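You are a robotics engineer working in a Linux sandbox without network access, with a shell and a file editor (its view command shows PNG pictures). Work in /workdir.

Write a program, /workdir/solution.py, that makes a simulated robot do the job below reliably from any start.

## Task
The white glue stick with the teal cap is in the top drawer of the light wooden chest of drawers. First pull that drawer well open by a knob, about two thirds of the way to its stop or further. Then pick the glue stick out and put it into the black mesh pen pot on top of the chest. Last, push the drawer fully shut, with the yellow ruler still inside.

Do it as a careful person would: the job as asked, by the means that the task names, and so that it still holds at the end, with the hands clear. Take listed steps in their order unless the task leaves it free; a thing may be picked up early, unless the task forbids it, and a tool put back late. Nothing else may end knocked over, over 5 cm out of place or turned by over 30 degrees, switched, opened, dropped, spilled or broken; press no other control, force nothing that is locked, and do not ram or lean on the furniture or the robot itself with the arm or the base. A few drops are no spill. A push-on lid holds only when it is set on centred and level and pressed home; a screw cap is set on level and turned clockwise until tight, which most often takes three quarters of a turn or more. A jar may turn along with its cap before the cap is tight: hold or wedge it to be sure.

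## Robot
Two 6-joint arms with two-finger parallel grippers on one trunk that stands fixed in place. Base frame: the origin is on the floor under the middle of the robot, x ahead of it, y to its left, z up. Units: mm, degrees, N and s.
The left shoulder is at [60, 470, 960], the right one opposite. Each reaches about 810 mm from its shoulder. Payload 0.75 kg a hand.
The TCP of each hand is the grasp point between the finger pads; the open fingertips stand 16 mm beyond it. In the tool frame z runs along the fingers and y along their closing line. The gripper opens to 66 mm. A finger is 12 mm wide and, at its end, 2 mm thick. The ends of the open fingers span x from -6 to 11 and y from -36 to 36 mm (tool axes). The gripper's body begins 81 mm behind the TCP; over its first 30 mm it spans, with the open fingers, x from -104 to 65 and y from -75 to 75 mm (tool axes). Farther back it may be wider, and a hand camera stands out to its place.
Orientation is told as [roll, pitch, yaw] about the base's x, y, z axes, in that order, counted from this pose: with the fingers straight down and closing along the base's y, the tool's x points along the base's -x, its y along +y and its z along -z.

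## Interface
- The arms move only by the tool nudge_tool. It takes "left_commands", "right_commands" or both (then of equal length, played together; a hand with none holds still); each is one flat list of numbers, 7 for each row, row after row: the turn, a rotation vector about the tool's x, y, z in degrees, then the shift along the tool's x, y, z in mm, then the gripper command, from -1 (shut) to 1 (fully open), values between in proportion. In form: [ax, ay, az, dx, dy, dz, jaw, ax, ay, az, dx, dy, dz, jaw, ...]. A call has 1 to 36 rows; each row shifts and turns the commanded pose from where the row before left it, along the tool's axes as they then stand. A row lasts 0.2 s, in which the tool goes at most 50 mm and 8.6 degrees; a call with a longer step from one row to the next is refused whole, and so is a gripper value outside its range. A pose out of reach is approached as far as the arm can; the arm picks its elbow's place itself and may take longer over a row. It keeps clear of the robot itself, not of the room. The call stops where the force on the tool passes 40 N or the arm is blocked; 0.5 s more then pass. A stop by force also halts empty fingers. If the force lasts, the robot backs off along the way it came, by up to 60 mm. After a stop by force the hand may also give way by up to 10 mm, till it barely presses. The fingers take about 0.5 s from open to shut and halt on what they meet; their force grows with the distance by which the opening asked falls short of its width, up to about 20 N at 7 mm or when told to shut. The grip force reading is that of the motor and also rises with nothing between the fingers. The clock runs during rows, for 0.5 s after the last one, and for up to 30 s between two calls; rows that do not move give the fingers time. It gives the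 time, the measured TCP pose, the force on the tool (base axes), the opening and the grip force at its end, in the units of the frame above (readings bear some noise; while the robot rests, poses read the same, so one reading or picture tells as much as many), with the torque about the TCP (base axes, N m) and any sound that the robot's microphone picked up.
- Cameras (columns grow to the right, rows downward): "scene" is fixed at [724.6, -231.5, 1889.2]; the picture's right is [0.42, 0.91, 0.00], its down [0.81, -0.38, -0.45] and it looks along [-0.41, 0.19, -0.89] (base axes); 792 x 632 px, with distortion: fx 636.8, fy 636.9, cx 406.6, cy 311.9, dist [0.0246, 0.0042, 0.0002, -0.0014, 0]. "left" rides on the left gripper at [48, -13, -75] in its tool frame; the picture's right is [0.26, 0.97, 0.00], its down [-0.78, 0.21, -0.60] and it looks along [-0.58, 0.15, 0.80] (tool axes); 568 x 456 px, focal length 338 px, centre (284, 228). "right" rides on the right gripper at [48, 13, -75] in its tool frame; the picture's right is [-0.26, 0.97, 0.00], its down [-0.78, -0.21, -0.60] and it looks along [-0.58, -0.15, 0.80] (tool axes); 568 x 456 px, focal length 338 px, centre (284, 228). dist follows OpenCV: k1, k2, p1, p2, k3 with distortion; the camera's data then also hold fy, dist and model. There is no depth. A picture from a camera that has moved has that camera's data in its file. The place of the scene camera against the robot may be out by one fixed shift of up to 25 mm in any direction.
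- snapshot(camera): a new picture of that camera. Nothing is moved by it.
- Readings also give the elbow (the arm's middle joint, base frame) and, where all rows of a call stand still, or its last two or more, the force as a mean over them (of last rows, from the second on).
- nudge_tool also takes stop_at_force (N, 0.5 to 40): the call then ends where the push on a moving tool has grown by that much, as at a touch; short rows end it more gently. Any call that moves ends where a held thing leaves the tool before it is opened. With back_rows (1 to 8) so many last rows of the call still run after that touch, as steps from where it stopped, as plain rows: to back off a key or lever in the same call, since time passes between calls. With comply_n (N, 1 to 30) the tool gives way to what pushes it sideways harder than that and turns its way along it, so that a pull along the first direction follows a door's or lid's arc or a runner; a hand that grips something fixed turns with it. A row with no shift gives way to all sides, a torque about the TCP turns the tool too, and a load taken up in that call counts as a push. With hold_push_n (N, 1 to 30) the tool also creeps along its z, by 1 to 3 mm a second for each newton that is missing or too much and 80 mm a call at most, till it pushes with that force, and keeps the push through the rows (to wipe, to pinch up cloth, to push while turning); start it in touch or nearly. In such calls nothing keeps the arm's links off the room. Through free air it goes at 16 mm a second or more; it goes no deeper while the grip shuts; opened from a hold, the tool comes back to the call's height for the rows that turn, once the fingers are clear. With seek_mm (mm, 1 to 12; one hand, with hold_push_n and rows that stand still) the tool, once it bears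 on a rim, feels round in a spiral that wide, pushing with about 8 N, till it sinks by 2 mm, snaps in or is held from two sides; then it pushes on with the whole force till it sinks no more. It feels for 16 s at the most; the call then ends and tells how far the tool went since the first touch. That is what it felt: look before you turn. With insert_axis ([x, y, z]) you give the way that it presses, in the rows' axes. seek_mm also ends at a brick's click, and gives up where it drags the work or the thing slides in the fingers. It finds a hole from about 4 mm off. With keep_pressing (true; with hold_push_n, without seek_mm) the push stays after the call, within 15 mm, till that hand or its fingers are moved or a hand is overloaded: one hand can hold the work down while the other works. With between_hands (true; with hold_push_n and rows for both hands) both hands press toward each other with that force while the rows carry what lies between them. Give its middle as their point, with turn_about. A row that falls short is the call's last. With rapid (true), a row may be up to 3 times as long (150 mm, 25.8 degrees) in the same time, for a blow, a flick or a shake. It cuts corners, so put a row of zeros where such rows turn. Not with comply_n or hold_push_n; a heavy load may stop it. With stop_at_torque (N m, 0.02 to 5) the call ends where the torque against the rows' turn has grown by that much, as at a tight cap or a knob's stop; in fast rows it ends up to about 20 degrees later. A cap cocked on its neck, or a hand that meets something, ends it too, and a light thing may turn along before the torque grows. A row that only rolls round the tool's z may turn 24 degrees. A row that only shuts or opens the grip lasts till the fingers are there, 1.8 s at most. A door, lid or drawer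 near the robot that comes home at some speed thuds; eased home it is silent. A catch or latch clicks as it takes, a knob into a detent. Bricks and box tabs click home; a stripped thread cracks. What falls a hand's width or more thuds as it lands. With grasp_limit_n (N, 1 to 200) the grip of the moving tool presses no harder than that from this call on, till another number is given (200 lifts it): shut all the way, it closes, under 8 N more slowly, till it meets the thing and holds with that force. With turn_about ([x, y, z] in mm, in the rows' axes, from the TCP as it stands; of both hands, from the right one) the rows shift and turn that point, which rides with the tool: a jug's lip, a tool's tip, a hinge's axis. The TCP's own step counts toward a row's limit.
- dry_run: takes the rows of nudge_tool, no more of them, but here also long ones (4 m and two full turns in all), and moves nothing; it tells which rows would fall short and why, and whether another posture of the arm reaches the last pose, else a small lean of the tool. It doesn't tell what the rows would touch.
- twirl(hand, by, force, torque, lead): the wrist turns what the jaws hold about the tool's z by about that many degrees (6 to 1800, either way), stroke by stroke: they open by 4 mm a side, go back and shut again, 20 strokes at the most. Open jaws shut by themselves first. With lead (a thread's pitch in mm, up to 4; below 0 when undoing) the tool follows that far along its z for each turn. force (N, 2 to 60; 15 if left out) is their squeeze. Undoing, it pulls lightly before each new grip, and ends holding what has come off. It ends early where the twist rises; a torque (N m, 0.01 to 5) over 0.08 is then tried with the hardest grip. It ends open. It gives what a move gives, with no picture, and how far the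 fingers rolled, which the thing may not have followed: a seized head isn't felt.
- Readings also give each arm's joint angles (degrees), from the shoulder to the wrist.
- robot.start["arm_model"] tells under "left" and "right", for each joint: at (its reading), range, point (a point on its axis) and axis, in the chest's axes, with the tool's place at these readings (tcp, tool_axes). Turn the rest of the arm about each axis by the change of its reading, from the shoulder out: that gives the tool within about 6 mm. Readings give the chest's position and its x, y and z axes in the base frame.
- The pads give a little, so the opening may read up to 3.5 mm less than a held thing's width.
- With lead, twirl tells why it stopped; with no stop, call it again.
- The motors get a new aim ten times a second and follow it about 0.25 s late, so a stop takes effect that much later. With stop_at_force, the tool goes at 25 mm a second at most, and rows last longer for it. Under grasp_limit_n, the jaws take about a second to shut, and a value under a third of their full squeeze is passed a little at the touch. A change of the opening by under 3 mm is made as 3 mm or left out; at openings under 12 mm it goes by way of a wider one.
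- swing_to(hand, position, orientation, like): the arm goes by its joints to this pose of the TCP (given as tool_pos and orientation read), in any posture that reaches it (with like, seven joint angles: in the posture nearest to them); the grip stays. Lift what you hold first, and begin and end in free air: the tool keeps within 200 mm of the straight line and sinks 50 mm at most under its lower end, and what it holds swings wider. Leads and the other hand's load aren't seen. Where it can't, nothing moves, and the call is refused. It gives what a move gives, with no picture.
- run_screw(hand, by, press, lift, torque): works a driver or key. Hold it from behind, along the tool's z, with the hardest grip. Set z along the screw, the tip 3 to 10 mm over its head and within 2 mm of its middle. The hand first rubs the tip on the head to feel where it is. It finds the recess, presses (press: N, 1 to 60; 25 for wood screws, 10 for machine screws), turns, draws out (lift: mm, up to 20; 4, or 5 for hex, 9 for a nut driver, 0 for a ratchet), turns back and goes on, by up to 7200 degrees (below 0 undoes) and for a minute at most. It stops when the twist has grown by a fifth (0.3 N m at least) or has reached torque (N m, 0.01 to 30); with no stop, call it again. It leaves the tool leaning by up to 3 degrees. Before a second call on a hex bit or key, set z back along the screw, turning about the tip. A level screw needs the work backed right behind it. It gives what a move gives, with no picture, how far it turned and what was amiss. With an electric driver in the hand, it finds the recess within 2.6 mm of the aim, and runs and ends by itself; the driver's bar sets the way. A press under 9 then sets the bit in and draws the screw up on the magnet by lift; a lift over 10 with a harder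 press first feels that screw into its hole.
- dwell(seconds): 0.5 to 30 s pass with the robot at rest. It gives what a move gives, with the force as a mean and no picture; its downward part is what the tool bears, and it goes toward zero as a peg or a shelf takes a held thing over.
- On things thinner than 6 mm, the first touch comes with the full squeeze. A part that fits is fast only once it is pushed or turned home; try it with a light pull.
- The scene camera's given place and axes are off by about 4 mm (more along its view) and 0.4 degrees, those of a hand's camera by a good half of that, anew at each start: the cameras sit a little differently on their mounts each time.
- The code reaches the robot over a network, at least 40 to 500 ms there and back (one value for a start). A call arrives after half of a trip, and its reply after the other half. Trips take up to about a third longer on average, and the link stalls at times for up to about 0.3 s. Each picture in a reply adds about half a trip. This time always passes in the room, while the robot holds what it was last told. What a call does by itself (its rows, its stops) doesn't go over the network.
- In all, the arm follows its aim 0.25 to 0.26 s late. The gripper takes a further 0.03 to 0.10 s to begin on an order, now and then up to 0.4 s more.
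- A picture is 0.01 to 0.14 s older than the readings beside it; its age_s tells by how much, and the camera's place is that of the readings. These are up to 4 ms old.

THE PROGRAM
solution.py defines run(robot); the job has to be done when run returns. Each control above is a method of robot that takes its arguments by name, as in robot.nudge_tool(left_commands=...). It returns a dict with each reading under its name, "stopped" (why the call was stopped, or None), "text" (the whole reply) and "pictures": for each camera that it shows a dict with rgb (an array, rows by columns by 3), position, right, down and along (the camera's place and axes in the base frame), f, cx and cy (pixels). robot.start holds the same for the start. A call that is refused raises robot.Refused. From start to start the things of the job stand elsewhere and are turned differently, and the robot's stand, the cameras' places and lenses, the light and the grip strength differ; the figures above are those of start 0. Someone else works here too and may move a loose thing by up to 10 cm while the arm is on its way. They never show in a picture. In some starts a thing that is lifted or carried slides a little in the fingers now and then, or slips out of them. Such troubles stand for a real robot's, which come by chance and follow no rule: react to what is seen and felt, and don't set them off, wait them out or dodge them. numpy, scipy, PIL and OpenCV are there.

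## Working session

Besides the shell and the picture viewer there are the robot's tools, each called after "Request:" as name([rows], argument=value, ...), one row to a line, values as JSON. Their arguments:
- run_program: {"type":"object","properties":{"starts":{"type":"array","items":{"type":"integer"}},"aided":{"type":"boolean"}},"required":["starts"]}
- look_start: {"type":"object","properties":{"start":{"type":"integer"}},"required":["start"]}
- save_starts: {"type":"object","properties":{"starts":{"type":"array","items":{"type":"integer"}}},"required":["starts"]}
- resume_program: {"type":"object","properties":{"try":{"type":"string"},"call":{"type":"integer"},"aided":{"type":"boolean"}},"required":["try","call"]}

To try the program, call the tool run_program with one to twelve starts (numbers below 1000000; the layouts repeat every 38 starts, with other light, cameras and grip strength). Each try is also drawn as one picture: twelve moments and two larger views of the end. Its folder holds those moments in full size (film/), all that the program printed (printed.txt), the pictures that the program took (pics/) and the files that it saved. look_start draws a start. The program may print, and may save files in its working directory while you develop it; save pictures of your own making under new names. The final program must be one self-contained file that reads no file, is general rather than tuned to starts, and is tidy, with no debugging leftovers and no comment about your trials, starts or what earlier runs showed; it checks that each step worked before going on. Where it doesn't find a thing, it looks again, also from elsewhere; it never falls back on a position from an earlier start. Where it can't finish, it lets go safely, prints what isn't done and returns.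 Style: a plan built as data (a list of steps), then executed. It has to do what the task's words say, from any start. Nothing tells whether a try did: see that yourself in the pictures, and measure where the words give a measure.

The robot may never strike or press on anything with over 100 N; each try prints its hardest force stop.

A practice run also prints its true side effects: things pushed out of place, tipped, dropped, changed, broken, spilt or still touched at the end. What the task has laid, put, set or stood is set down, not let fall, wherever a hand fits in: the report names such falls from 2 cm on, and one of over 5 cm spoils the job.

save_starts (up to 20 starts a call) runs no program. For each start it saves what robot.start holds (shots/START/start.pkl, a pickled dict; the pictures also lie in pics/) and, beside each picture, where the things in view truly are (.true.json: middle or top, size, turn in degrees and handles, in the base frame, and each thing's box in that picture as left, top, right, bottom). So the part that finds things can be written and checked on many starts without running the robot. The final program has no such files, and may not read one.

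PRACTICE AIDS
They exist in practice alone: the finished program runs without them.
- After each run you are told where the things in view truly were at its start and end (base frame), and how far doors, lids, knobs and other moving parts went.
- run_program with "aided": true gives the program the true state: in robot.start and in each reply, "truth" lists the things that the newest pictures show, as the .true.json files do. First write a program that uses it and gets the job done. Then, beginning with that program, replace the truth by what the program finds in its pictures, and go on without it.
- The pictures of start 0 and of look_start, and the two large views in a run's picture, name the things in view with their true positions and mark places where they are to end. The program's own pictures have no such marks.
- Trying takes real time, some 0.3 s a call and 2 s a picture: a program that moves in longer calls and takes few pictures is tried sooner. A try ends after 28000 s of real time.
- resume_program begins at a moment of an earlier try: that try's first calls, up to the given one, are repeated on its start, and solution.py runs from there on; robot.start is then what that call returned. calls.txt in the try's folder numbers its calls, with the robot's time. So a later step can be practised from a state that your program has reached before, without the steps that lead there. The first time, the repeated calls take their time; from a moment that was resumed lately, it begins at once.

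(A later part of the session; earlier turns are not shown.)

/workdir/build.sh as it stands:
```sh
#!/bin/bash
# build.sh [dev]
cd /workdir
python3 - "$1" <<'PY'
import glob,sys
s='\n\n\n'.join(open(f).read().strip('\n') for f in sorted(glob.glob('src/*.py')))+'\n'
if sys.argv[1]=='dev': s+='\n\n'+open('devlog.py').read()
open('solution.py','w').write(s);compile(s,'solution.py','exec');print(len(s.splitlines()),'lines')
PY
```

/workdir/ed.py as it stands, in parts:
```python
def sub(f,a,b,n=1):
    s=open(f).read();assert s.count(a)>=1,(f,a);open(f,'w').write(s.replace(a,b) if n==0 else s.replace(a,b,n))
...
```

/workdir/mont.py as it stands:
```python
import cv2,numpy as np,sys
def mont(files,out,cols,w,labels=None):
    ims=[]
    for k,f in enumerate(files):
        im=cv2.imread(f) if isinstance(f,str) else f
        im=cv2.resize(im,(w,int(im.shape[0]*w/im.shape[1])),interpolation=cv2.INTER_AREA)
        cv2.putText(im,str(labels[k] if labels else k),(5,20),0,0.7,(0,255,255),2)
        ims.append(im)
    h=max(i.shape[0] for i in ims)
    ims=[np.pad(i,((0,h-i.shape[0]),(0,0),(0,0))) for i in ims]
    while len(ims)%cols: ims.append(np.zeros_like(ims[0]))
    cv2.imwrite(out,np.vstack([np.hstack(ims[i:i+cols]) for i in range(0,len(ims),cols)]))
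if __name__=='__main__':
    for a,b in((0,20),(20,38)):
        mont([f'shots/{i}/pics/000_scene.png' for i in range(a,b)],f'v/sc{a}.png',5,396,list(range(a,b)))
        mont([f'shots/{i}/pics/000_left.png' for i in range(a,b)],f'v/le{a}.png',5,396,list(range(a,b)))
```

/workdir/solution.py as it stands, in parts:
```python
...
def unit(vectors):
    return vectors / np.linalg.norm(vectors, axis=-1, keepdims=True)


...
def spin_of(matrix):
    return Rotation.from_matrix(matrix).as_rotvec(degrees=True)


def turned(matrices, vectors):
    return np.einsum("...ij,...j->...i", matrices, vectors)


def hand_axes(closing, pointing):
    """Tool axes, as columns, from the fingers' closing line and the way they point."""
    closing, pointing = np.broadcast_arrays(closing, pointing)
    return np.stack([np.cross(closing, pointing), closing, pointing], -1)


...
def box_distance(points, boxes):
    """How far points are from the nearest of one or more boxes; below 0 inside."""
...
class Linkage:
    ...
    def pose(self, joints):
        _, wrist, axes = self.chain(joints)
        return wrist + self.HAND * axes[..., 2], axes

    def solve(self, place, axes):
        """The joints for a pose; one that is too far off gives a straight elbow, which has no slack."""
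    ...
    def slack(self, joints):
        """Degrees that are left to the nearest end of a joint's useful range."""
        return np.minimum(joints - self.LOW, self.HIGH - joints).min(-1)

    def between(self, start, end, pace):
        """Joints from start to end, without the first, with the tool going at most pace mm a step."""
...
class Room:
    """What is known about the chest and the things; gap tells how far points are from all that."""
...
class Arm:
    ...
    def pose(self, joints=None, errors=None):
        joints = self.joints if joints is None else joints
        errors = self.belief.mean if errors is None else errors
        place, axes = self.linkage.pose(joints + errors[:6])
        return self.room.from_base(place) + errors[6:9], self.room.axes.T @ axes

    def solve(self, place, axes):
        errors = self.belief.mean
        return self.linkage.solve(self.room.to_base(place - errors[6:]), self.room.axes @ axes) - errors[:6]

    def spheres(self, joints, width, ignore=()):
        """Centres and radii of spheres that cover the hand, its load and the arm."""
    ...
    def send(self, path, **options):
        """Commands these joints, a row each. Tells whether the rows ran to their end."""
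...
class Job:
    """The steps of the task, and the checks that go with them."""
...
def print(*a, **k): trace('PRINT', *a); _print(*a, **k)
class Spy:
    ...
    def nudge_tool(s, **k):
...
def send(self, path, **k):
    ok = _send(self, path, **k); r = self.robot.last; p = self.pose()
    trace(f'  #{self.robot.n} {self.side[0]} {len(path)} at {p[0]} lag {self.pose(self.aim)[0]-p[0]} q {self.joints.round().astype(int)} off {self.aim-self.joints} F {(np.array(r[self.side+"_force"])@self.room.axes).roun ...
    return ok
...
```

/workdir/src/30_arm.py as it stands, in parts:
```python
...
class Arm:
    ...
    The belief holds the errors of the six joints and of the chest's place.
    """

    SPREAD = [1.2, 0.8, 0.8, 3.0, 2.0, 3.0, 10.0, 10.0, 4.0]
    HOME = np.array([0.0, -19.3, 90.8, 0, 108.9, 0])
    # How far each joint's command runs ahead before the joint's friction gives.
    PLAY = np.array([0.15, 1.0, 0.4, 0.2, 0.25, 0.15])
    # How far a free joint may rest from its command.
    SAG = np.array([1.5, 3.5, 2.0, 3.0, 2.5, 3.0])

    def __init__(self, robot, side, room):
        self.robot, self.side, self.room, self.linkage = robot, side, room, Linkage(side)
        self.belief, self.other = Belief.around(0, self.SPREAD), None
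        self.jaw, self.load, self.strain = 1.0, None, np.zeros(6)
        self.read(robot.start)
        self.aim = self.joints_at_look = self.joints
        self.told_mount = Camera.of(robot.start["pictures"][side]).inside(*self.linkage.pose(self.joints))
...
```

```bash
cd /workdir && cp -r src src_ctx6 && cat ed.py && python3 - <<'E'
from ed import *
sub(A,"SAG = np.array([1.5, 3.5, 2.0, 3.0, 2.5, 3.0])","SAG = np.array([2.0, 4.5, 2.5, 3.0, 2.5, 3.0])")
E
./build.sh dev; ls runs | tail -8
```

```text
def sub(f,a,b,n=1):
    s=open(f).read();assert s.count(a)>=1,(f,a);open(f,'w').write(s.replace(a,b) if n==0 else s.replace(a,b,n))
def between(f,a,b,new):
    s=open(f).read();i=s.index(a);j=s.index(b,i) if b else len(s);open(f,'w').write(s[:i]+new+s[j:])
H,V,A,J,R=['/workdir/src/'+x for x in('10_head.py','20_vision.py','30_arm.py','40_job.py','90_run.py')]
1739 lines
023_start23
024_start2
025_start10
025_start15
025_start16
025_start18
025_start20
025_start23
```

Request:
run_program(starts=[22,24,25,26,27,29], aided=true)

```text
start 22: the program ran to its end; ended at 318 s after 153 calls; force stops 3, the hardest at 40 N; side effects: none; picture: runs/026_start22/film.png
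truly, at the start (base frame, mm): top chest drawer middle [782.0, 146.0, 767.0], slid to 0.0 (shut 0.0, open 343.0); pen pot middle [687.0, 132.0, 949.0], turned -54.0 degrees; desk fan vanes middle [666.0, 340.0, 1165.0], turned to 0.0 degrees (shut 0.0, open 180.0); desk fan speed dial middle [645.0, 320.0, 947.0], turned to 0.0 degrees (shut 0.0, open 120.0)
truly, at the end (base frame, mm): top chest drawer middle [592.0, -45.0, 767.0], slid to 269.3 (shut 0.0, open 343.0); glue stick middle [684.0, 136.0, 952.0], turned 122.0 degrees; pen pot middle [687.0, 132.0, 949.0], turned -54.0 degrees; desk fan vanes middle [666.0, 340.0, 1165.0], turned to 0.0 degrees (shut 0.0, open 180.0); desk fan middle [695.0, 370.0, 1099.0], turned -45.0 degrees; desk fan speed dial middle [645.0, 320.0, 947.0], turned to 0.0 degrees (shut 0.0, open 120.0); desk fan cord middle [642.0, 592.0, 909.0]
truly, parts that move: top chest drawer slides from 0 (shut) to 343 (open) mm: 0 at the start, 0 to 269.3 on the way, 269.3 at the end; desk fan vanes turns from 0 (shut) to 180 (open) degrees: 0 at the start, 0 to 0 on the way, 0 at the end; desk fan speed dial turns from 0 (shut) to 120 (open) degrees: 0 at the start, 0 to 0 on the way, 0 at the end; dial turns from 0 (shut) to 355 (open) degrees: 0 at the start, 0 to 0 on the way, 0 at the end; second chest drawer slides from 0 (shut) to 343 (open) mm: 0 at the start, 0 to 0 on the way, 0 at the end
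push the drawer fully shut: the hand did not get to its goal
push the drawer fully shut: the hand did not get to its goal
push the drawer fully shut: the hand did not get to its goal
push the drawer fully shut: the hand did not get to its goal
push the drawer fully shut: the hand did not get to its goal
push the drawer fully shut: the hand did not get to its goal
push the drawer fully shut: the hand did not get to its goal
Not done: push the drawer fully shut; take the hands clear

start 24: the program ran to its end; ended at 287 s after 105 calls; force stops 4, the hardest at 47 N; side effects: none; picture: runs/026_start24/film.png
truly, at the start (base frame, mm): top chest drawer middle [818.0, 181.0, 767.0], slid to 0.0 (shut 0.0, open 343.0); pen pot middle [713.0, 141.0, 949.0], turned -26.0 degrees
truly, at the end (base frame, mm): top chest drawer middle [818.0, 181.0, 767.0], slid to -0.0 (shut 0.0, open 343.0); glue stick middle [722.0, 135.0, 952.0], turned -39.0 degrees; pen pot middle [713.0, 141.0, 949.0], turned -26.0 degrees; desk fan vanes middle [701.0, 376.0, 1165.0], turned to 0.0 degrees (shut 0.0, open 180.0); desk fan speed dial middle [681.0, 355.0, 947.0], turned to 0.0 degrees (shut 0.0, open 120.0)
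truly, parts that move: top chest drawer slides from 0 (shut) to 343 (open) mm: 0 at the start, 0 to 258 on the way, -0 at the end; desk fan speed dial turns from 0 (shut) to 120 (open) degrees: 0 at the start, 0 to 0 on the way, 0 at the end; dial turns from 0 (shut) to 355 (open) degrees: 0 at the start, 0 to 0 on the way, 0 at the end; second chest drawer slides from 0 (shut) to 343 (open) mm: 0 at the start, 0 to 0 on the way, 0 at the end; desk fan vanes turns from 0 (shut) to 180 (open) degrees: 0 at the start, 0 to 0 on the way, 0 at the end
Done.

start 25: the program ran to its end; ended at 197 s after 85 calls; force stops 1, the hardest at 40 N; side effects: none; picture: runs/026_start25/film.png
truly, at the start (base frame, mm): top chest drawer middle [853.0, 146.0, 767.0], slid to 0.0 (shut 0.0, open 343.0); pen pot middle [585.0, 250.0, 949.0], turned 13.0 degrees
truly, at the end (base frame, mm): top chest drawer middle [853.0, 146.0, 767.0], slid to -0.0 (shut 0.0, open 343.0); glue stick middle [589.0, 248.0, 952.0], turned 162.0 degrees; pen pot middle [585.0, 250.0, 949.0], turned 13.0 degrees
truly, parts that move: top chest drawer slides from 0 (shut) to 343 (open) mm: 0 at the start, 0 to 276.2 on the way, -0 at the end; desk fan speed dial turns from 0 (shut) to 120 (open) degrees: 0 at the start, 0 to 0 on the way, 0 at the end; dial turns from 0 (shut) to 355 (open) degrees: 0 at the start, 0 to 0 on the way, 0 at the end; second chest drawer slides from 0 (shut) to 343 (open) mm: 0 at the start, 0 to 0 on the way, 0 at the end; desk fan vanes turns from 0 (shut) to 180 (open) degrees: 0 at the start, 0 to 0 on the way, 0 at the end
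Done.

start 26: the program ran to its end; ended at 241 s after 110 calls; force stops 4, the hardest at 40 N; side effects: none; picture: runs/026_start26/film.png
truly, at the start (base frame, mm): top chest drawer middle [818.0, 181.0, 767.0], slid to 0.0 (shut 0.0, open 343.0); pen pot middle [633.0, 238.0, 949.0], turned 134.0 degrees; desk fan vanes middle [701.0, 376.0, 1165.0], turned to 0.0 degrees (shut 0.0, open 180.0)
truly, at the end (base frame, mm): top chest drawer middle [818.0, 181.0, 767.0], slid to -0.0 (shut 0.0, open 343.0); glue stick middle [643.0, 241.0, 952.0], turned 138.0 degrees; pen pot middle [633.0, 238.0, 949.0], turned 134.0 degrees; desk fan vanes middle [701.0, 376.0, 1165.0], turned to 0.0 degrees (shut 0.0, open 180.0); desk fan speed dial middle [681.0, 355.0, 947.0], turned to 0.0 degrees (shut 0.0, open 120.0)
truly, parts that move: top chest drawer slides from 0 (shut) to 343 (open) mm: 0 at the start, 0 to 277.3 on the way, -0 at the end; desk fan vanes turns from 0 (shut) to 180 (open) degrees: 0 at the start, 0 to 0 on the way, 0 at the end; desk fan speed dial turns from 0 (shut) to 120 (open) degrees: 0 at the start, 0 to 0 on the way, 0 at the end; dial turns from 0 (shut) to 355 (open) degrees: 0 at the start, 0 to 0 on the way, 0 at the end; second chest drawer slides from 0 (shut) to 343 (open) mm: 0 at the start, 0 to 0 on the way, 0 at the end
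Done.

start 27: the program ran to its end; ended at 324 s after 123 calls; force stops 2, the hardest at 40 N; side effects: none; picture: runs/026_start27/film.png
truly, at the start (base frame, mm): top chest drawer middle [818.0, 110.0, 767.0], slid to 0.0 (shut 0.0, open 343.0); pen pot middle [598.0, 180.0, 949.0], turned -85.0 degrees; desk fan vanes middle [701.0, 305.0, 1165.0], turned to 0.0 degrees (shut 0.0, open 180.0)
truly, at the end (base frame, mm): top chest drawer middle [818.0, 110.0, 767.0], slid to -0.0 (shut 0.0, open 343.0); glue stick middle [598.0, 182.0, 952.0], turned -173.0 degrees; pen pot middle [598.0, 180.0, 949.0], turned -85.0 degrees; desk fan plug middle [634.0, 705.0, 1000.0], turned -45.0 degrees; desk fan vanes middle [701.0, 305.0, 1165.0], turned to 0.0 degrees (shut 0.0, open 180.0)
truly, parts that move: top chest drawer slides from 0 (shut) to 343 (open) mm: 0 at the start, 0 to 272.5 on the way, -0 at the end; desk fan vanes turns from 0 (shut) to 180 (open) degrees: 0 at the start, 0 to 0 on the way, 0 at the end; desk fan speed dial turns from 0 (shut) to 120 (open) degrees: 0 at the start, 0 to 0 on the way, 0 at the end; dial turns from 0 (shut) to 355 (open) degrees: 0 at the start, 0 to 0 on the way, 0 at the end; second chest drawer slides from 0 (shut) to 343 (open) mm: 0 at the start, 0 to 0 on the way, 0 at the end
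Done.

start 29: the program ran to its end; ended at 241 s after 78 calls; force stops 0; side effects: none; picture: runs/026_start29/film.png
truly, at the start (base frame, mm): top chest drawer middle [853.0, 217.0, 767.0], slid to 0.0 (shut 0.0, open 343.0); pen pot middle [722.0, 194.0, 949.0], turned -47.0 degrees; desk fan vanes middle [736.0, 411.0, 1165.0], turned to 0.0 degrees (shut 0.0, open 180.0)
truly, at the end (base frame, mm): top chest drawer middle [660.0, 23.0, 767.0], slid to 273.4 (shut 0.0, open 343.0); glue stick middle [569.0, 183.0, 779.0], turned -93.0 degrees; pen pot middle [722.0, 194.0, 949.0], turned -47.0 degrees; desk fan vanes middle [736.0, 411.0, 1165.0], turned to 0.0 degrees (shut 0.0, open 180.0)
truly, parts that move: top chest drawer slides from 0 (shut) to 343 (open) mm: 0 at the start, 0 to 273.4 on the way, 273.4 at the end; desk fan vanes turns from 0 (shut) to 180 (open) degrees: 0 at the start, 0 to 0 on the way, 0 at the end; desk fan speed dial turns from 0 (shut) to 120 (open) degrees: 0 at the start, 0 to 0 on the way, 0 at the end; dial turns from 0 (shut) to 355 (open) degrees: 0 at the start, 0 to 0 on the way, 0 at the end; second chest drawer slides from 0 (shut) to 343 (open) mm: 0 at the start, 0 to 0 on the way, 0 at the end
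pick the glue stick out: it is no longer where it was
pick the glue stick out: it is no longer where it was
pick the glue stick out: it is no longer where it was
pick the glue stick out: it is no longer where it was
pick the glue stick out: it is no longer where it was
pick the glue stick out: it is no longer where it was
pick the glue stick out: it is no longer where it was
Not done: pick the glue stick out; put the glue stick into the pen pot; push the drawer fully shut; take the hands clear
```

```bash
cd /workdir && grep -n "> stroke" runs/026_start22/trace.txt | head; awk '/> put/{f=1} f' runs/026_start22/trace.txt | cut -c1-220 | sed -n 22,75p
```

```text
9:> stroke [275.0]
42:> stroke [275.0]
131:> stroke [0.0]
157:> stroke [0.0]
173:> stroke [0.0]
189:> stroke [0.0]
205:> stroke [0.0]
221:> stroke [0.0]
237:> stroke [0.0]
     pot True [-89.6 -58.2] true (array([-93. , -57.6, 949. ]), 0)
> find_stick []
  #79 scene t 271.5+-1.7 true 269.3
     stick True [-90.7 -62.9 948.4] true (array([-93.7, -62.6, 952. ]), 0)
< put None cpu 12.3
> stroke [0.0]
< plan_stroke ['left', 0, [-5.7, 2.8, -7.7], 14.3] cpu 0.3
> grip_knob ['left', 0, [-5.7, 2.8, -7.7]]
  #80 l 6 at [ -60.7 -567.5 1159.2] lag [ 5.  -4.4  2.3] q [  0 -18  90   0 109   0] off [ 0.3 -1.5  0.8 -0.2 -0.   0.1] F [-4  4  1] w 66.0 0 T 199.9
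  #81 l 21 at [ 215.8 -297.8  982.6] lag [5.7 0.1 3.6] q [ 64  27  69 -15  93 -24] off [ 0.5 -0.3 -0.4  0.4 -0.1  0.2] F [ -7 -19  -4] w 66.0 0 T 205.1
  #82 l 10 at [ 313.  -223.9  839.4] lag [7.  0.7 7.6] q [ 80  55  52 -41  82 -42] off [ 0.6 -0.8 -0.  -0.  -0.4  0. ] F [-14 -18   3] w 66.0 0 T 207.9
  #83 look left scores [52. 55.] err [-0.2 -0.3 -0.2  2.2  0.7  1.8 -1.9 -0.1  1.9] t 271.6+-1.7 true 269.3 jump [ 0.6  2.3 -0.5] at [ 313.7 -221.6  838.9] doubt 4
  #84 l 6 at [ 296.9 -213.5  820. ] lag [ 0.   2.  -3.7] q [ 78  56  56 -42  78 -41] off [-0.1  0.   0.7 -0.4 -1.4  0.8] F [4 5 4] w 66.0 0 T 210.8
  #85 l 3 at [ 296.6 -213.7  819.6] lag [ -2.    5.4 -10.5] q [ 78  56  56 -42  78 -41] off [-0.4  0.9  0.4 -0.9 -2.3  1.2] F [4 4 4] w 66.0 0 T 212.1
  #86 l 3 at [ 296.5 -213.8  818.8] lag [ -2.9  10.5 -14.6] q [ 78  56  56 -42  78 -41] off [-0.7  1.6 -0.2 -1.3 -3.3  1.7] F [3 4 4] w 66.0 0 T 213.4
  #87 l 3 at [ 296.2 -214.   818.4] lag [ -4.8  13.6 -20.7] q [ 78  56  56 -42  77 -41] off [-1.   2.4 -0.5 -1.7 -4.2  2.1] F [1 2 4] w 66.0 0 T 214.7
  #88 l 3 at [ 295.8 -214.   818.3] lag [ -6.4  16.8 -26.7] q [ 78  56  56 -42  77 -41] off [-1.2  3.3 -0.9 -2.1 -4.9  2.5] F [2 1 3] w 66.0 0 T 216.0
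  #89 look left scores [42. 43.] err [-0.3 -0.3 -0.2  2.5  0.5  1.7 -2.9 -0.2  1.9] t 271.8+-1.5 true 269.3 jump [-0.6  0.  -0.4] at [ 295.2 -214.   817.9] doubt 3
  #90 l 7 at [ 295.1 -214.   817.5] lag [-28.   27.3 -59.7] q [ 78  56  56 -42  78 -41] off [-3.6  6.6 -0.6 -3.7 -9.2  3.5] F [-3 -5  4] w 66.0 0 T 218.0
  #91 l 8 at [ 295.3 -214.1  817.4] lag [-51.   33.3 -94.6] q [ 78  56  56 -42  78 -41] off [ -6.    9.8   0.1  -5.4 -13.5   4.5] F [-3 -6  3] w 66.0 0 T 218.9
  #92 l 8 at [ 295.3 -214.1  817.3] lag [ -73.4   37.3 -128.1] q [ 78  56  56 -42  78 -41] off [ -8.4  13.1   0.5  -7.1 -17.9   5.5] F [-4 -6  4] w 66.0 0 T 219.8
  #93 l 8 at [ 295.3 -214.   817.2] lag [ -95.6   38.2 -161.5] q [ 78  56  56 -42  78 -41] off [-10.8  16.3   0.8  -8.8 -22.2   6.5] F [-4 -5  4] w 66.0 0 T 220.7
  #94 l 8 at [ 295.2 -214.1  817.1] lag [-117.3   35.6 -194.9] q [ 78  56  56 -42  77 -41] off [-13.1  19.5   1.1 -10.5 -26.4   7.5] F [-3 -6  4] w 66.0 0 T 221.6
PRINT push the drawer fully shut: the hand did not get to its goal
> recover []
> withdraw []
  #95 l 11 at [ 329.4 -200.4  908.4] lag [-120.8   35.5 -166.1] q [ 77  48  49 -33  79 -48] off [-14.    6.   22.6  -7.3 -36.9   7.1] F [ 1  0 -8] w 66.0 0 T 224.6
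  #96 l 9 at [ 326.6 -263.9  924.7] lag [-125.1   32.7 -176.9] q [ 79  33  73 -27  71 -45] off [-16.1  10.3  20.2 -10.2 -38.9   3.8] F [14 19  0] w 66.0 0 T 227.1
  #97 l 8 at [ 308.2 -258.3  902.3] lag [-125.3   35.6 -193.8] q [ 76  32  77 -28  65 -49] off [-16.   16.7  12.3 -12.9 -35.2   4.6] F [5 7 3] w 66.0 0 T 229.4
  #98 l 5 at [ 301.4 -240.7  895. ] lag [-122.4   39.2 -194.4] q [ 76  36  73 -31  67 -48] off [-15.3  17.2   9.8 -12.  -33.    5.5] F [-12 -18  -1] w 66.0 0 T 231.1
> withdraw []
> stroke [0.0]
< plan_stroke ['left', 0, [-5.7, 2.8, -7.7], 14.3] cpu 0.3
> grip_knob ['left', 0, [-5.7, 2.8, -7.7]]
  #99 l 6 at [ 301.5 -240.2  895.2] lag [-122.5   38.7 -194.6] q [ 76  36  73 -31  67 -49] off [-15.3  17.2  10.  -12.  -33.1   5.6] F [ -9 -16   1] w 66.0 0 T 233.3
  #100 l 4 at [ 317.9 -219.   853.8] lag [ 2.4 -4.2 -6.8] q [ 80  54  52 -41  82 -42] off [ 0.6  0.6  0.5 -0.5  0.1  1. ] F [-15 -21   2] w 66.0 0 T 234.8
  #101 look left scores [58. 64.] err [-0.1 -0.6 -0.3  2.3  0.5  1.9 -4.2 -2.4  2.4] t 272.1+-1.3 true 269.3 jump [ 0.3 -1.7  4. ] at [ 318.2 -220.7  857.8] doubt 2
  #102 l 8 at [ 302.6 -215.5  825.5] lag [ -9.3  -0.5 -23.9] q [ 79  57  53 -43  79 -41] off [-0.7  1.6  1.7 -0.7 -2.3  1.2] F [-4 -8  3] w 66.0 0 T 237.8
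  #103 l 4 at [ 302.6 -215.4  825.4] lag [-17.2   3.5 -37. ] q [ 79  57  53 -43  79 -41] off [-1.7  2.7  2.2 -0.9 -4.2  1.3] F [-4 -8  5] w 66.0 0 T 238.7
  #104 l 4 at [ 302.4 -215.4  825.2] lag [-25.1   7.1 -49.9] q [ 79  57  53 -43  79 -41] off [-2.6  3.7  2.6 -1.1 -6.   1.4] F [-3 -7  5] w 66.0 0 T 239.6
  #105 l 4 at [ 302.4 -215.4  825.1] lag [-33.2  10.3 -62.7] q [ 79  57  53 -43  79 -41] off [-3.6  4.7  3.1 -1.3 -8.   1.6] F [-4 -6  4] w 66.0 0 T 240.5
  #106 l 4 at [ 302.3 -215.3  825. ] lag [-41.2  12.9 -75.3] q [ 79  57  53 -43  79 -41] off [-4.6  5.7  3.6 -1.4 -9.9  1.8] F [-3 -8  3] w 66.0 0 T 241.4
PRINT push the drawer fully shut: the hand did not get to its goal
> recover []
> withdraw []
  #107 l 11 at [ 331.3 -239.9  910.2] lag [-39.2  14.7 -55.6] q [ 79  39  65 -32  72 -45] off [ -5.2   1.2   8.6  -0.3 -12.5   0. ] F [15 21 -1] w 66.0 0 T 244.5
> withdraw []
> stroke [0.0]
< plan_stroke ['left', 0, [-5.7, 2.8, -7.7], 14.3] cpu 0.2
> grip_knob ['left', 0, [-5.7, 2.8, -7.7]]
  #108 l 6 at [ 331.9 -240.4  910.4] lag [-39.8  15.3 -55.8] q [ 79  39  65 -32  72 -45] off [ -5.2   1.3   8.6  -0.5 -12.5   0.2] F [14 20 -2] w 66.0 0 T 246.6
  #109 l 4 at [ 322.  -222.9  856.8] lag [-1.4 -0.3 -9.8] q [ 81  54  52 -42  82 -42] off [-0.   1.7 -1.2 -0.1  0.8  0.1] F [-16 -22   1] w 66.0 0 T 248.1
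  #110 look left scores [58. 57.] err [-0.1 -0.6 -0.3  2.4  0.5  1.9 -4.3 -2.4  2.5] t 272.1+-1.2 true 269.3 jump [ 0.1 -0.   0.1] at [ 322.1 -222.9  856.8] doubt 2
  #111 l 8 at [ 303.4 -215.5  824.6] lag [-14.3   3.1 -26.2] q [ 79  57  53 -42  80 -41] off [-1.4  2.5  0.5 -0.5 -1.8  0.3] F [ -7 -13   4] w 66.0 0 T 251.2
```

```bash
cd /workdir && awk '/> find_stick/{f=1} f' runs/026_start29/trace.txt | cut -c1-230 | sed -n 1,50p
```

```text
> find_stick []
  #23 scene t 275.2+-1.6 true 273.4
     stick True [  56.5 -177.2  778.2] true (array([  54.1, -177.1,  779. ]), 0)
> pick []
  #24 l 27 at [  37.3 -570.6 1159. ] lag [ 3.6 -2.4  2.4] q [  0 -18  91   0 109  -1] off [ 0.4 -0.8  0.2 -0.3  0.3  0.6] F [-8  8  8] w 65.9 0 T 75.1
  #25 scene t 275.2+-1.6 true 273.4
> choose_grasp [[[56.5, -177.2, 826.7], [56.5, -177.2, 729.7]]]
< choose_grasp ['Grasp(left w52.0 d13 a-50 z[-6.6  3.8 -6.4] -10)', -30.3] cpu 2.1
> take ['Grasp(left w52.0 d13 a-50 z[-6.6  3.8 -6.4] -10)']
  #26 l 6 at [  37.9 -571.7 1158.6] lag [ 3.  -1.4  2.8] q [ -1 -19  91   0 109  -1] off [ 0.6 -0.7  0.1 -0.4  0.2  0.6] F [-6  7  5] w 65.9 0 T 79.9
> view_of ['left', [56.5, -177.2, 807.3], 240]
  #27 l 16 at [  74.9 -262.2  933.1] lag [ 0.9 -0.3 -4.6] q [20 17 99 30 44  3] off [ 0.1  0.3  0.6  0.4 -0.8  0.2] F [-1  1  5] w 65.9 0 T 83.9
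  #28 look left scores [74. 75.] err [ 0.8 -0.1  0.2 -3.6  0.3  2.7  4.   0.5  0.7] t 275.2+-1.4 true 273.4 jump [-0.5 -2.9 -4.7] at [  74.4 -265.2  928.4] doubt 5
     stick True [  56.1 -176.6  778.1] true (array([  54.1, -177.1,  779. ]), 0)
  #29 l 6 at [  74.8 -264.7  927.1] lag [ 0.4 -0.7 -3.3] q [20 17 99 30 44  3] off [ 0.1  0.1  0.5  0.1 -0.7 -0.2] F [ 0 -2  5] w 51.8 0 T 88.2
  #30 l 19 at [ 109.  -210.3  871. ] lag [ 1.4  2.4 -1.6] q [ 47  33  94 -62  48 105] off [ 0.2  0.6 -0.5 -0.5  0.2  0.5] F [ -2 -13   3] w 51.8 0 T 92.7
  #31 look left scores [64. 70.] err [ 0.3 -0.8 -0.  -6.4  1.7  2.1  5.5  0.9  0.8] t 275.3+-1.4 true 273.4 jump [-8.5  2.5 14.1] at [ 100.6 -207.8  885.1] doubt 6
     stick True [   7.9 -161.3  778. ] true (array([  54.1, -177.1,  779. ]), 0)
PRINT pick the glue stick out: it is no longer where it was
> recover []
> withdraw []
  #32 l 4 at [  90.5 -207.4  903.3] lag [-1.6  2.6 19.5] q [ 46  31  93 -60  49 101] off [-0.3 -2.1 -0.2  0.3 -0.3 -0.3] F [  0  -1 -10] w 51.8 0 T 97.5
> withdraw []
> pick []
  #33 l 23 at [  35.1 -585.6 1156.3] lag [ 3.1 -1.3  7.5] q [  0 -18  92   0 108  -1] off [ 0.4 -0.8 -0.8 -0.1  0.6  0.5] F [ 1  2 -8] w 51.8 0 T 102.9
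  #34 scene t 275.2+-1.6 true 273.4
> choose_grasp [[[7.9, -161.3, 826.5], [7.9, -161.3, 729.5]]]
< choose_grasp ['Grasp(left w52.0 d13 a-55 z[-7.7  2.8 -5.7] -10)', -30.2] cpu 2.4
> take ['Grasp(left w52.0 d13 a-55 z[-7.7  2.8 -5.7] -10)']
  #35 l 6 at [  35.6 -586.7 1158.1] lag [ 2.6 -0.2  5.7] q [ -1 -19  91   1 109  -1] off [ 0.8 -0.6 -0.6 -0.5  0.3  0.9] F [-3  4 -2] w 65.9 0 T 108.1
> view_of ['left', [7.9, -161.3, 807.1], 240]
  #36 l 17 at [  47.7 -240.8  932.6] lag [ 0.9  2.1 -4.3] q [22 20 94 24 38 24] off [ 0.2  0.6 -0.1  0.1 -0.6  0.3] F [ 0 -1  5] w 65.9 0 T 112.3
  #37 look left scores [62. 74.] err [ 0.5 -0.7  0.  -4.2  1.4  3.2 10.   2.6 -0.6] t 275.4+-1.3 true 273.4 jump [ 9.7  5.1 -0.1] at [  57.4 -235.7  932.5] doubt 5
     stick True [  59.7 -178.7  781.9] true (array([  54.1, -177.1,  779. ]), 0)
PRINT pick the glue stick out: it is no longer where it was
> recover []
> withdraw []
  #38 l 3 at [  56.5 -239.5  942.2] lag [-0.6 -1.4 13.9] q [21 19 94 24 40 24] off [-0.1 -1.7  0.2 -0.3  0.1  0.2] F [-7 15 -4] w 65.9 0 T 116.2
> withdraw []
> pick []
  #39 l 16 at [  46.5 -577.3 1154.8] lag [ 0.9 -1.4  6.5] q [  0 -19  92   1 109   0] off [ 0.5 -0.5 -0.8 -0.7  0.4  0.2] F [ 0  2 -8] w 65.9 0 T 120.2
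  #40 scene t 275.2+-1.6 true 273.4
> choose_grasp [[[59.7, -178.7, 830.4], [59.7, -178.7, 733.4]]]
< choose_grasp ['Grasp(left w52.0 d13 a-50 z[-6.6  3.8 -6.4] -10)', -30.3] cpu 2.3
> take ['Grasp(left w52.0 d13 a-50 z[-6.6  3.8 -6.4] -10)']
  #41 l 6 at [  46.3 -578.4 1156.3] lag [ 1.1 -0.3  5. ] q [ -1 -19  91   1 109   0] off [ 0.5 -0.4 -0.7 -0.5  0.3  0.4] F [-2  4 -1] w 65.9 0 T 125.3
> view_of ['left', [59.7, -178.7, 811.0], 240]
  #42 l 15 at [  55.9 -268.8  934.8] lag [ 0.4  2.6 -2.7] q [ 15  21  92  35  55 -18] off [ 0.2  0.4 -0.   0.3 -0.7  0. ] F [ 1 -6  4] w 65.9 0 T 129.0
  #43 look left scores [114. 112.] err [ 0.4 -0.6  0.  -4.3  0.9  3.3  8.7  4.6 -1.4] t 275.4+-1.5 true 273.4 jump [-3.1  2.5 -2.4] at [  52.8 -266.2  932.4] doubt 5
     stick True [  57.5 -175.5  778.5] true (array([  54.1, -177.1,  779. ]), 0)
```

```bash
cd /workdir && cat ov.py | head -60; OMP_NUM_THREADS=1 python3 ov.py 026_start29:28,31,37; grep -n "" runs/026_start22/calls.txt | sed -n 82,92p | cut -c1-200
```

```text
from dv import *
ims=[];lab=[]
for spec in sys.argv[1:]:
    run,ns=spec.split(':')
    for e in logs(run):
        if (ns=='all' or str(e['n']) in ns.split(',') or ns=='load' and e.get('load') is not None):
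            cam=Camera(e['raw'],*e['cam']);im=draw(gam(e['raw']['rgb']),cam,ChestOutline(e['cam'][0],e['opening']).at(e['opening']),hid=hidden)
            if e['room']['pot'] is not None: draw(None,cam,pot_outline(e['room']['pot']),(255,0,255),im)
            if e['room']['stick'] is not None: draw(None,cam,Outline.of([stick_contour(cam.place,e['room']['stick'])]),(0,0,255),im)
            if e.get('load') is not None:
                m=rebuild(e).mount()
                draw(None,m,Outline.of([stick_contour(m.place,e['load'])]),(0,0,255),im);draw(None,m,Outline.of([stick_contour(m.place,e['load_after'])]),(0,255,255),im)
            ims.append(im);lab.append(f"{run[9:]} {e['n']}")
c=2 if len(ims)<=4 else 3 if len(ims)<=9 else 4
mont(ims,'v/a.png',c,min(1700//c,700),lab)
82:82 207.9 s nudge_tool
83:83 208.0 s snapshot
84:84 210.8 s nudge_tool
85:85 212.1 s nudge_tool
86:86 213.4 s nudge_tool
87:87 214.7 s nudge_tool
88:88 216.0 s nudge_tool
89:89 216.2 s snapshot
90:90 218.0 s nudge_tool
91:91 218.9 s nudge_tool
92:92 219.8 s nudge_tool
```

View /workdir/v/a.png

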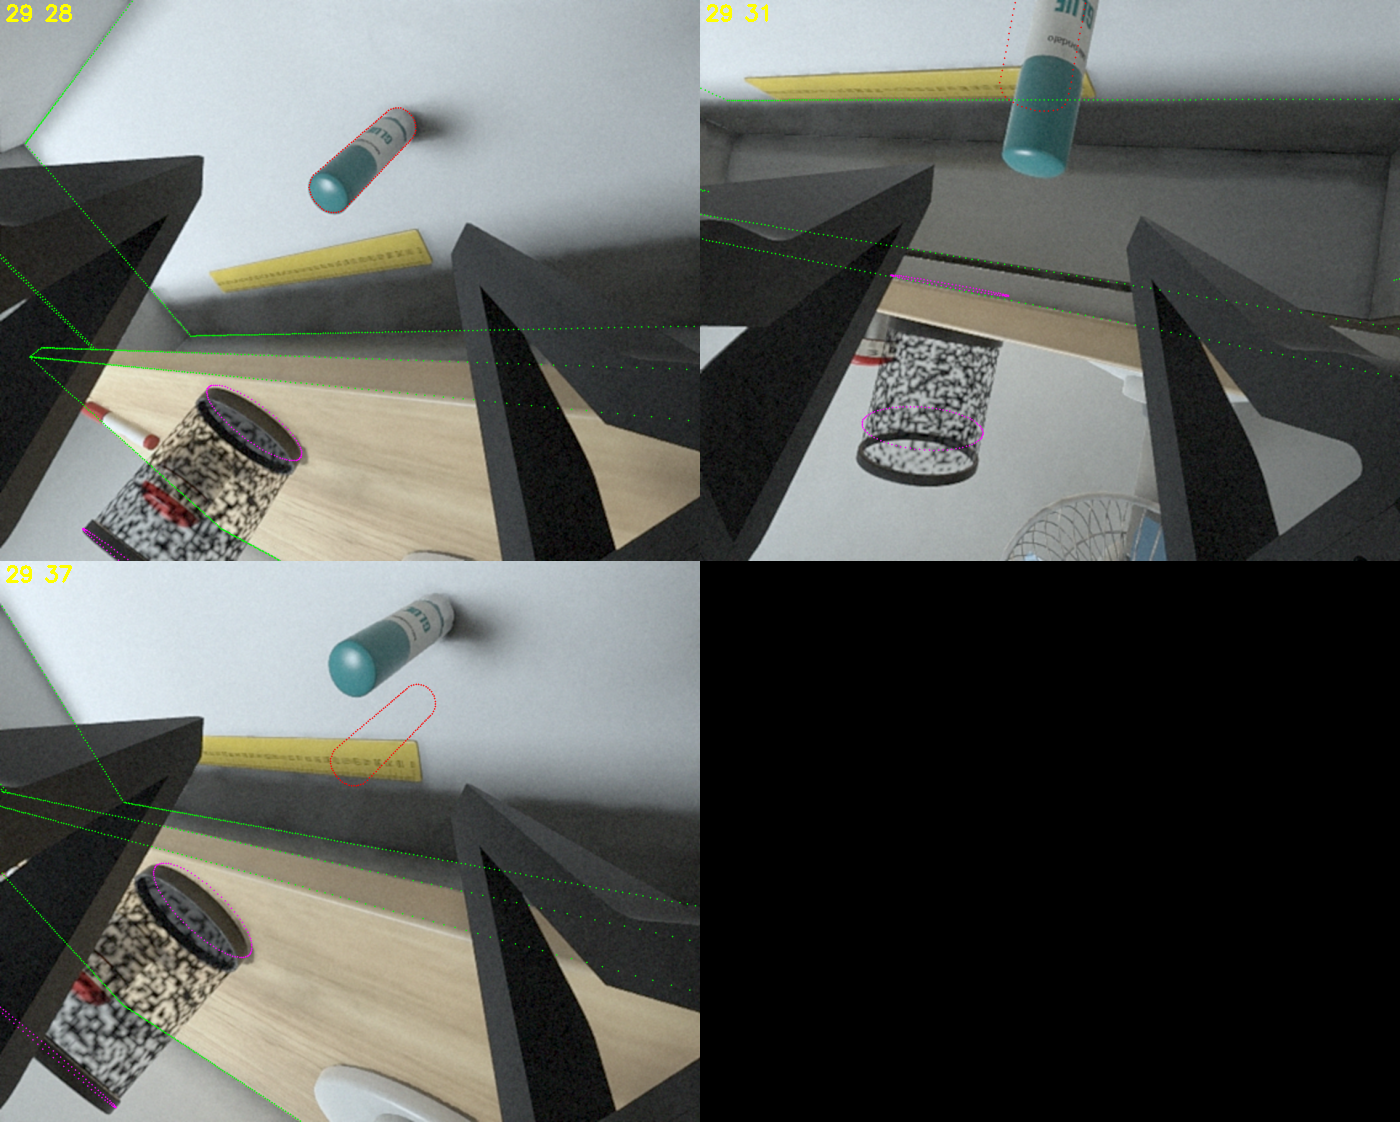

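```bash
cd /workdir && cat dv.py; cat > probe3.py <<'E'
def run(robot):
    print(robot.start['text'])
    for rows in ([0,0,0,0,0,10,1]*4, [0,0,0,10,0,0,1]*3, [0,0,0,-10,0,0,1]*3, [0,0,0,0,10,0,1]*3, [0,0,0,0,-10,0,1]*3):
        r = robot.dry_run(left_commands=rows)
        print(rows[:7], r['text'])
    r = robot.nudge_tool(left_commands=[0,0,0,0,0,5,1]*4)
    print(r['text'])
E
cp probe3.py solution.py
```

```text
import sys,time,glob,pickle
from lib import *
from mont import mont
exec(''.join(open(f).read()+'\n\n' for f in sorted(glob.glob('/workdir/src/[1-8]*.py'))))
np.set_printoptions(suppress=True,linewidth=220,precision=1)
class Fake:
    def __init__(s,start): s.start=start
def setup(start,th):
    o,u,v=frame(th);room=Room();room.origin=o;room.axes=np.column_stack([u,v,[0,0,1]])
    arms=[Arm(Fake(start),s,room) for s in('left','right')];arms[0].other=arms[1];arms[1].other=arms[0]
    return room,arms
def logs(run):
    L=pickle.load(open(f'/workdir/runs/{run}/log.pkl','rb'))
    files={s:sorted(glob.glob(f'/workdir/runs/{run}/pics/*_{s}.png')) for s in('left','right','scene')}
    files['scene']=files['scene'][1:]
    for e in L:
        if e['side'] in files:
            f=files[e['side']].pop(0)[:-4];e['file']=f;e.setdefault('n',-1);e['run']=run
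            if run[:3]=='007':
                j=json.load(open(f+'.json'));e['raw']=dict(e['raw'],**{k:np.array(j[k]) for k in ('position','right','down','along')})
            e['raw']['rgb']=cv2.imread(f+'.png')[...,::-1].copy()
    return L
def rebuild(e):
    room=Room();room.__dict__.update({k:v for k,v in e['room'].items() if not isinstance(v,dict)})
    a=Arm.__new__(Arm);a.side=e['side'];a.room=room;a.linkage=Linkage(a.side);a.belief=Belief(*e['belief']);a.width=e['width'];a.load=e['load'];a.joints=e['joints'];a.joints_at_look=e['at_look']
    a.told_mount=Camera(e['raw'],*e['told']);a.mount_change=e['mount'];a.mount_score=1000
    return a
def truth(e,name):
    for t in e['truth']:
        if t['name']==name: return t
def gam(rgb,g=.7): return (255*(rgb/255)**g).astype(np.uint8)
```

Request:
resume_program(try="026_start22", call=84, aided=true)

```text
start 22: the program ran to its end; ended at 213 s after 6 calls; force stops 3, the hardest at 40 N; side effects: none; picture: runs/027_start22/film.png
truly, at the start (base frame, mm): top chest drawer middle [782.0, 146.0, 767.0], slid to 0.0 (shut 0.0, open 343.0); pen pot middle [687.0, 132.0, 949.0], turned -54.0 degrees; desk fan vanes middle [666.0, 340.0, 1165.0], turned to 0.0 degrees (shut 0.0, open 180.0); desk fan speed dial middle [645.0, 320.0, 947.0], turned to 0.0 degrees (shut 0.0, open 120.0)
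truly, at the end (base frame, mm): top chest drawer middle [592.0, -45.0, 767.0], slid to 269.3 (shut 0.0, open 343.0); glue stick middle [684.0, 136.0, 952.0], turned 122.0 degrees; pen pot middle [687.0, 132.0, 949.0], turned -54.0 degrees
truly, parts that move: top chest drawer slides from 0 (shut) to 343 (open) mm: 0 at the start, 0 to 269.3 on the way, 269.3 at the end; desk fan vanes turns from 0 (shut) to 180 (open) degrees: 0 at the start, 0 to 0 on the way, 0 at the end; desk fan speed dial turns from 0 (shut) to 120 (open) degrees: 0 at the start, 0 to 0 on the way, 0 at the end; dial turns from 0 (shut) to 355 (open) degrees: 0 at the start, 0 to 0 on the way, 0 at the end; second chest drawer slides from 0 (shut) to 343 (open) mm: 0 at the start, 0 to 0 on the way, 0 at the end
6.0
left_gripper_force: 0.0
left_joint angles: [77.9, 56.0, 0.0, 55.5, -42.4, 77.6, -40.9]
left_elbow: [118.9, 194.2, 1077.9]
left hand out of reach, approached as far as the arm can: row 5 (row 5: the arm would meet the robot's body; short by 4.0 mm and 0.0 degrees)
right_tool_pos: [300.8, -470.4, 1158.8]
right_orientation: [-0.2, 0.9, -0.2]
right_force: [0.8, 0.3, 0.4]
right_moment: [0.03, -0.01, 0.01]
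right_grip_width: 66.0
right_gripper_force: 0.0
right_joint angles: [0.1, -18.8, 0.0, 90.2, -0.2, 109.5, 0.1]
right_elbow: [20.1, -470.0, 1262.8]
left joints allow a turn about the tool's z of: [0.0, -210.0]
chest position: [0.0, 0.0, 960.0]
chest axes: [[1.0, 0.0, 0.0], [0.0, 1.0, 0.0], [0.0, 0.0, 1.0]]
stops so far: 3, the hardest at 40 N
[0, 0, 0, 0, 0, 10, 1] left hand would fall short: row 1, 2, 3, 4 (row 1: the arm would meet the robot's body; short by 10.0 mm and 0.0 degrees; another posture of the arm reaches the last pose)
[0, 0, 0, 10, 0, 0, 1] every row is in reach
[0, 0, 0, -10, 0, 0, 1] left hand would fall short: row 1, 2, 3 (row 1: the arm would meet the robot's body; short by 10.0 mm and 0.0 degrees; no clear posture reaches the last pose from here; it does with the tool turned by [-9.0, 11.0, -5.0] degrees about the base axes)
[0, 0, 0, 0, 10, 0, 1] every row is in reach
[0, 0, 0, 0, -10, 0, 1] left hand would fall short: row 1, 2, 3 (row 1: the arm would meet the robot's body; short by 10.0 mm and 0.0 degrees; no clear posture reaches the last pose from here; it does with the tool turned by [-9.0, 11.0, -5.0] degrees about the base axes)
time: 212.7
left_tool_pos: [303.4, -38.1, 818.1]
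left_orientation: [24.1, 34.8, -124.1]
left_force: [1.1, -5.8, 3.6]
left_moment: [0.26, 0.13, 0.28]
left_grip_width: 66.0
left_gripper_force: 0.0
left_joint angles: [77.9, 56.0, 0.0, 55.6, -42.4, 77.6, -40.9]
left_elbow: [118.9, 194.2, 1077.9]
left hand out of reach, approached as far as the arm can: row 1 (row 1: the arm would meet the robot's body; short by 5.0 mm and 0.0 degrees)
right_tool_pos: [300.8, -470.4, 1158.8]
right_orientation: [-0.2, 0.8, -0.2]
right_force: [0.8, -0.9, 0.8]
right_moment: [-0.01, 0.0, 0.02]
right_grip_width: 66.0
right_gripper_force: 0.0
right_joint angles: [0.1, -18.8, 0.0, 90.2, -0.2, 109.5, 0.1]
right_elbow: [20.1, -470.0, 1262.8]
left joints allow a turn about the tool's z of: [0.0, -210.0]
chest position: [0.0, 0.0, 960.0]
chest axes: [[1.0, 0.0, 0.0], [0.0, 1.0, 0.0], [0.0, 0.0, 1.0]]
stops so far: 3, the hardest at 40 N
```

```bash
cd /workdir && cat > probe4_tail.py <<'E'

import pickle, re
def run(robot):
    job = Job(robot); arm = job.arms[1]; left = job.arms[0]; L = arm.linkage
    left.send(L.between(left.aim, left.HOME, 25))
    rng = np.random.default_rng(1); out = []
    def gap(q):
        c, r = arm.spheres(q, 66.0)
        return (box_distance(c, Room.ROBOT) - r)
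    while len(out) < 700:
        z = unit(np.array([rng.uniform(-0.3, 1), rng.uniform(-0.8, 0.8), rng.uniform(-1, 0.15)]))
        y = unit(np.cross(z, rng.normal(size=3))); axes = hand_axes(y, z)
        p = np.array([rng.uniform(180, 420), rng.uniform(-450, 100), rng.uniform(740, 950)])
        way = unit(np.array([rng.uniform(0, 1), 0, rng.uniform(0, 1)]))
        ps = p + np.linspace(140, 0, 15)[:, None] * way
        q = L.solve(ps, axes)
        if L.slack(q).min() < 0 or np.abs(np.diff(q, axis=0)).max() > 10: continue
        g = gap(q).min(1)
        if g[0] < 70 or g[-1] > 0: continue
        pre = np.linspace(arm.aim, q[0], 15)
        if gap(pre).min() < 40: continue
        aims = np.vstack([pre, q[1:]]); places, ax = L.pose(aims); back = np.swapaxes(ax[:-1], 1, 2)
        rows = np.column_stack([spin_of(back @ ax[1:]), turned(back, np.diff(places, axis=0)), np.ones(len(back))])
        try: r = robot.dry_run(right_commands=rows.ravel().tolist())
        except robot.Refused as e: print(e); continue
        out.append((aims, r['text']))
    pickle.dump(out, open('dry.pkl', 'wb'))
    print(r.keys())
E
./build.sh; cat probe4_tail.py >> solution.py
```

```text
1639 lines
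```

Request:
run_program(starts=[0], aided=true)

```text
start 0: the program ran to its end; ended at 199 s after 701 calls; force stops 0; side effects: none; picture: runs/028_start0/film.png
truly, at the start (base frame, mm): top chest drawer middle [818.0, 110.0, 767.0], slid to 0.0 (shut 0.0, open 343.0); pen pot middle [550.0, 218.0, 949.0], turned -105.0 degrees; desk fan vanes middle [701.0, 305.0, 1165.0], turned to 0.0 degrees (shut 0.0, open 180.0)
truly, at the end (base frame, mm): top chest drawer middle [818.0, 110.0, 767.0], slid to 0.0 (shut 0.0, open 343.0); pen pot middle [550.0, 218.0, 949.0], turned -105.0 degrees; desk fan plug middle [634.0, 705.0, 1000.0], turned -45.0 degrees; desk fan vanes middle [701.0, 305.0, 1165.0], turned to 0.0 degrees (shut 0.0, open 180.0)
truly, parts that move: top chest drawer slides from 0 (shut) to 343 (open) mm: 0 at the start, 0 to 0 on the way, 0 at the end; desk fan vanes turns from 0 (shut) to 180 (open) degrees: 0 at the start, 0 to 0 on the way, 0 at the end
dict_keys(['stopped', 'text', 'right hand would fall short', 'truth', 'pictures'])
```

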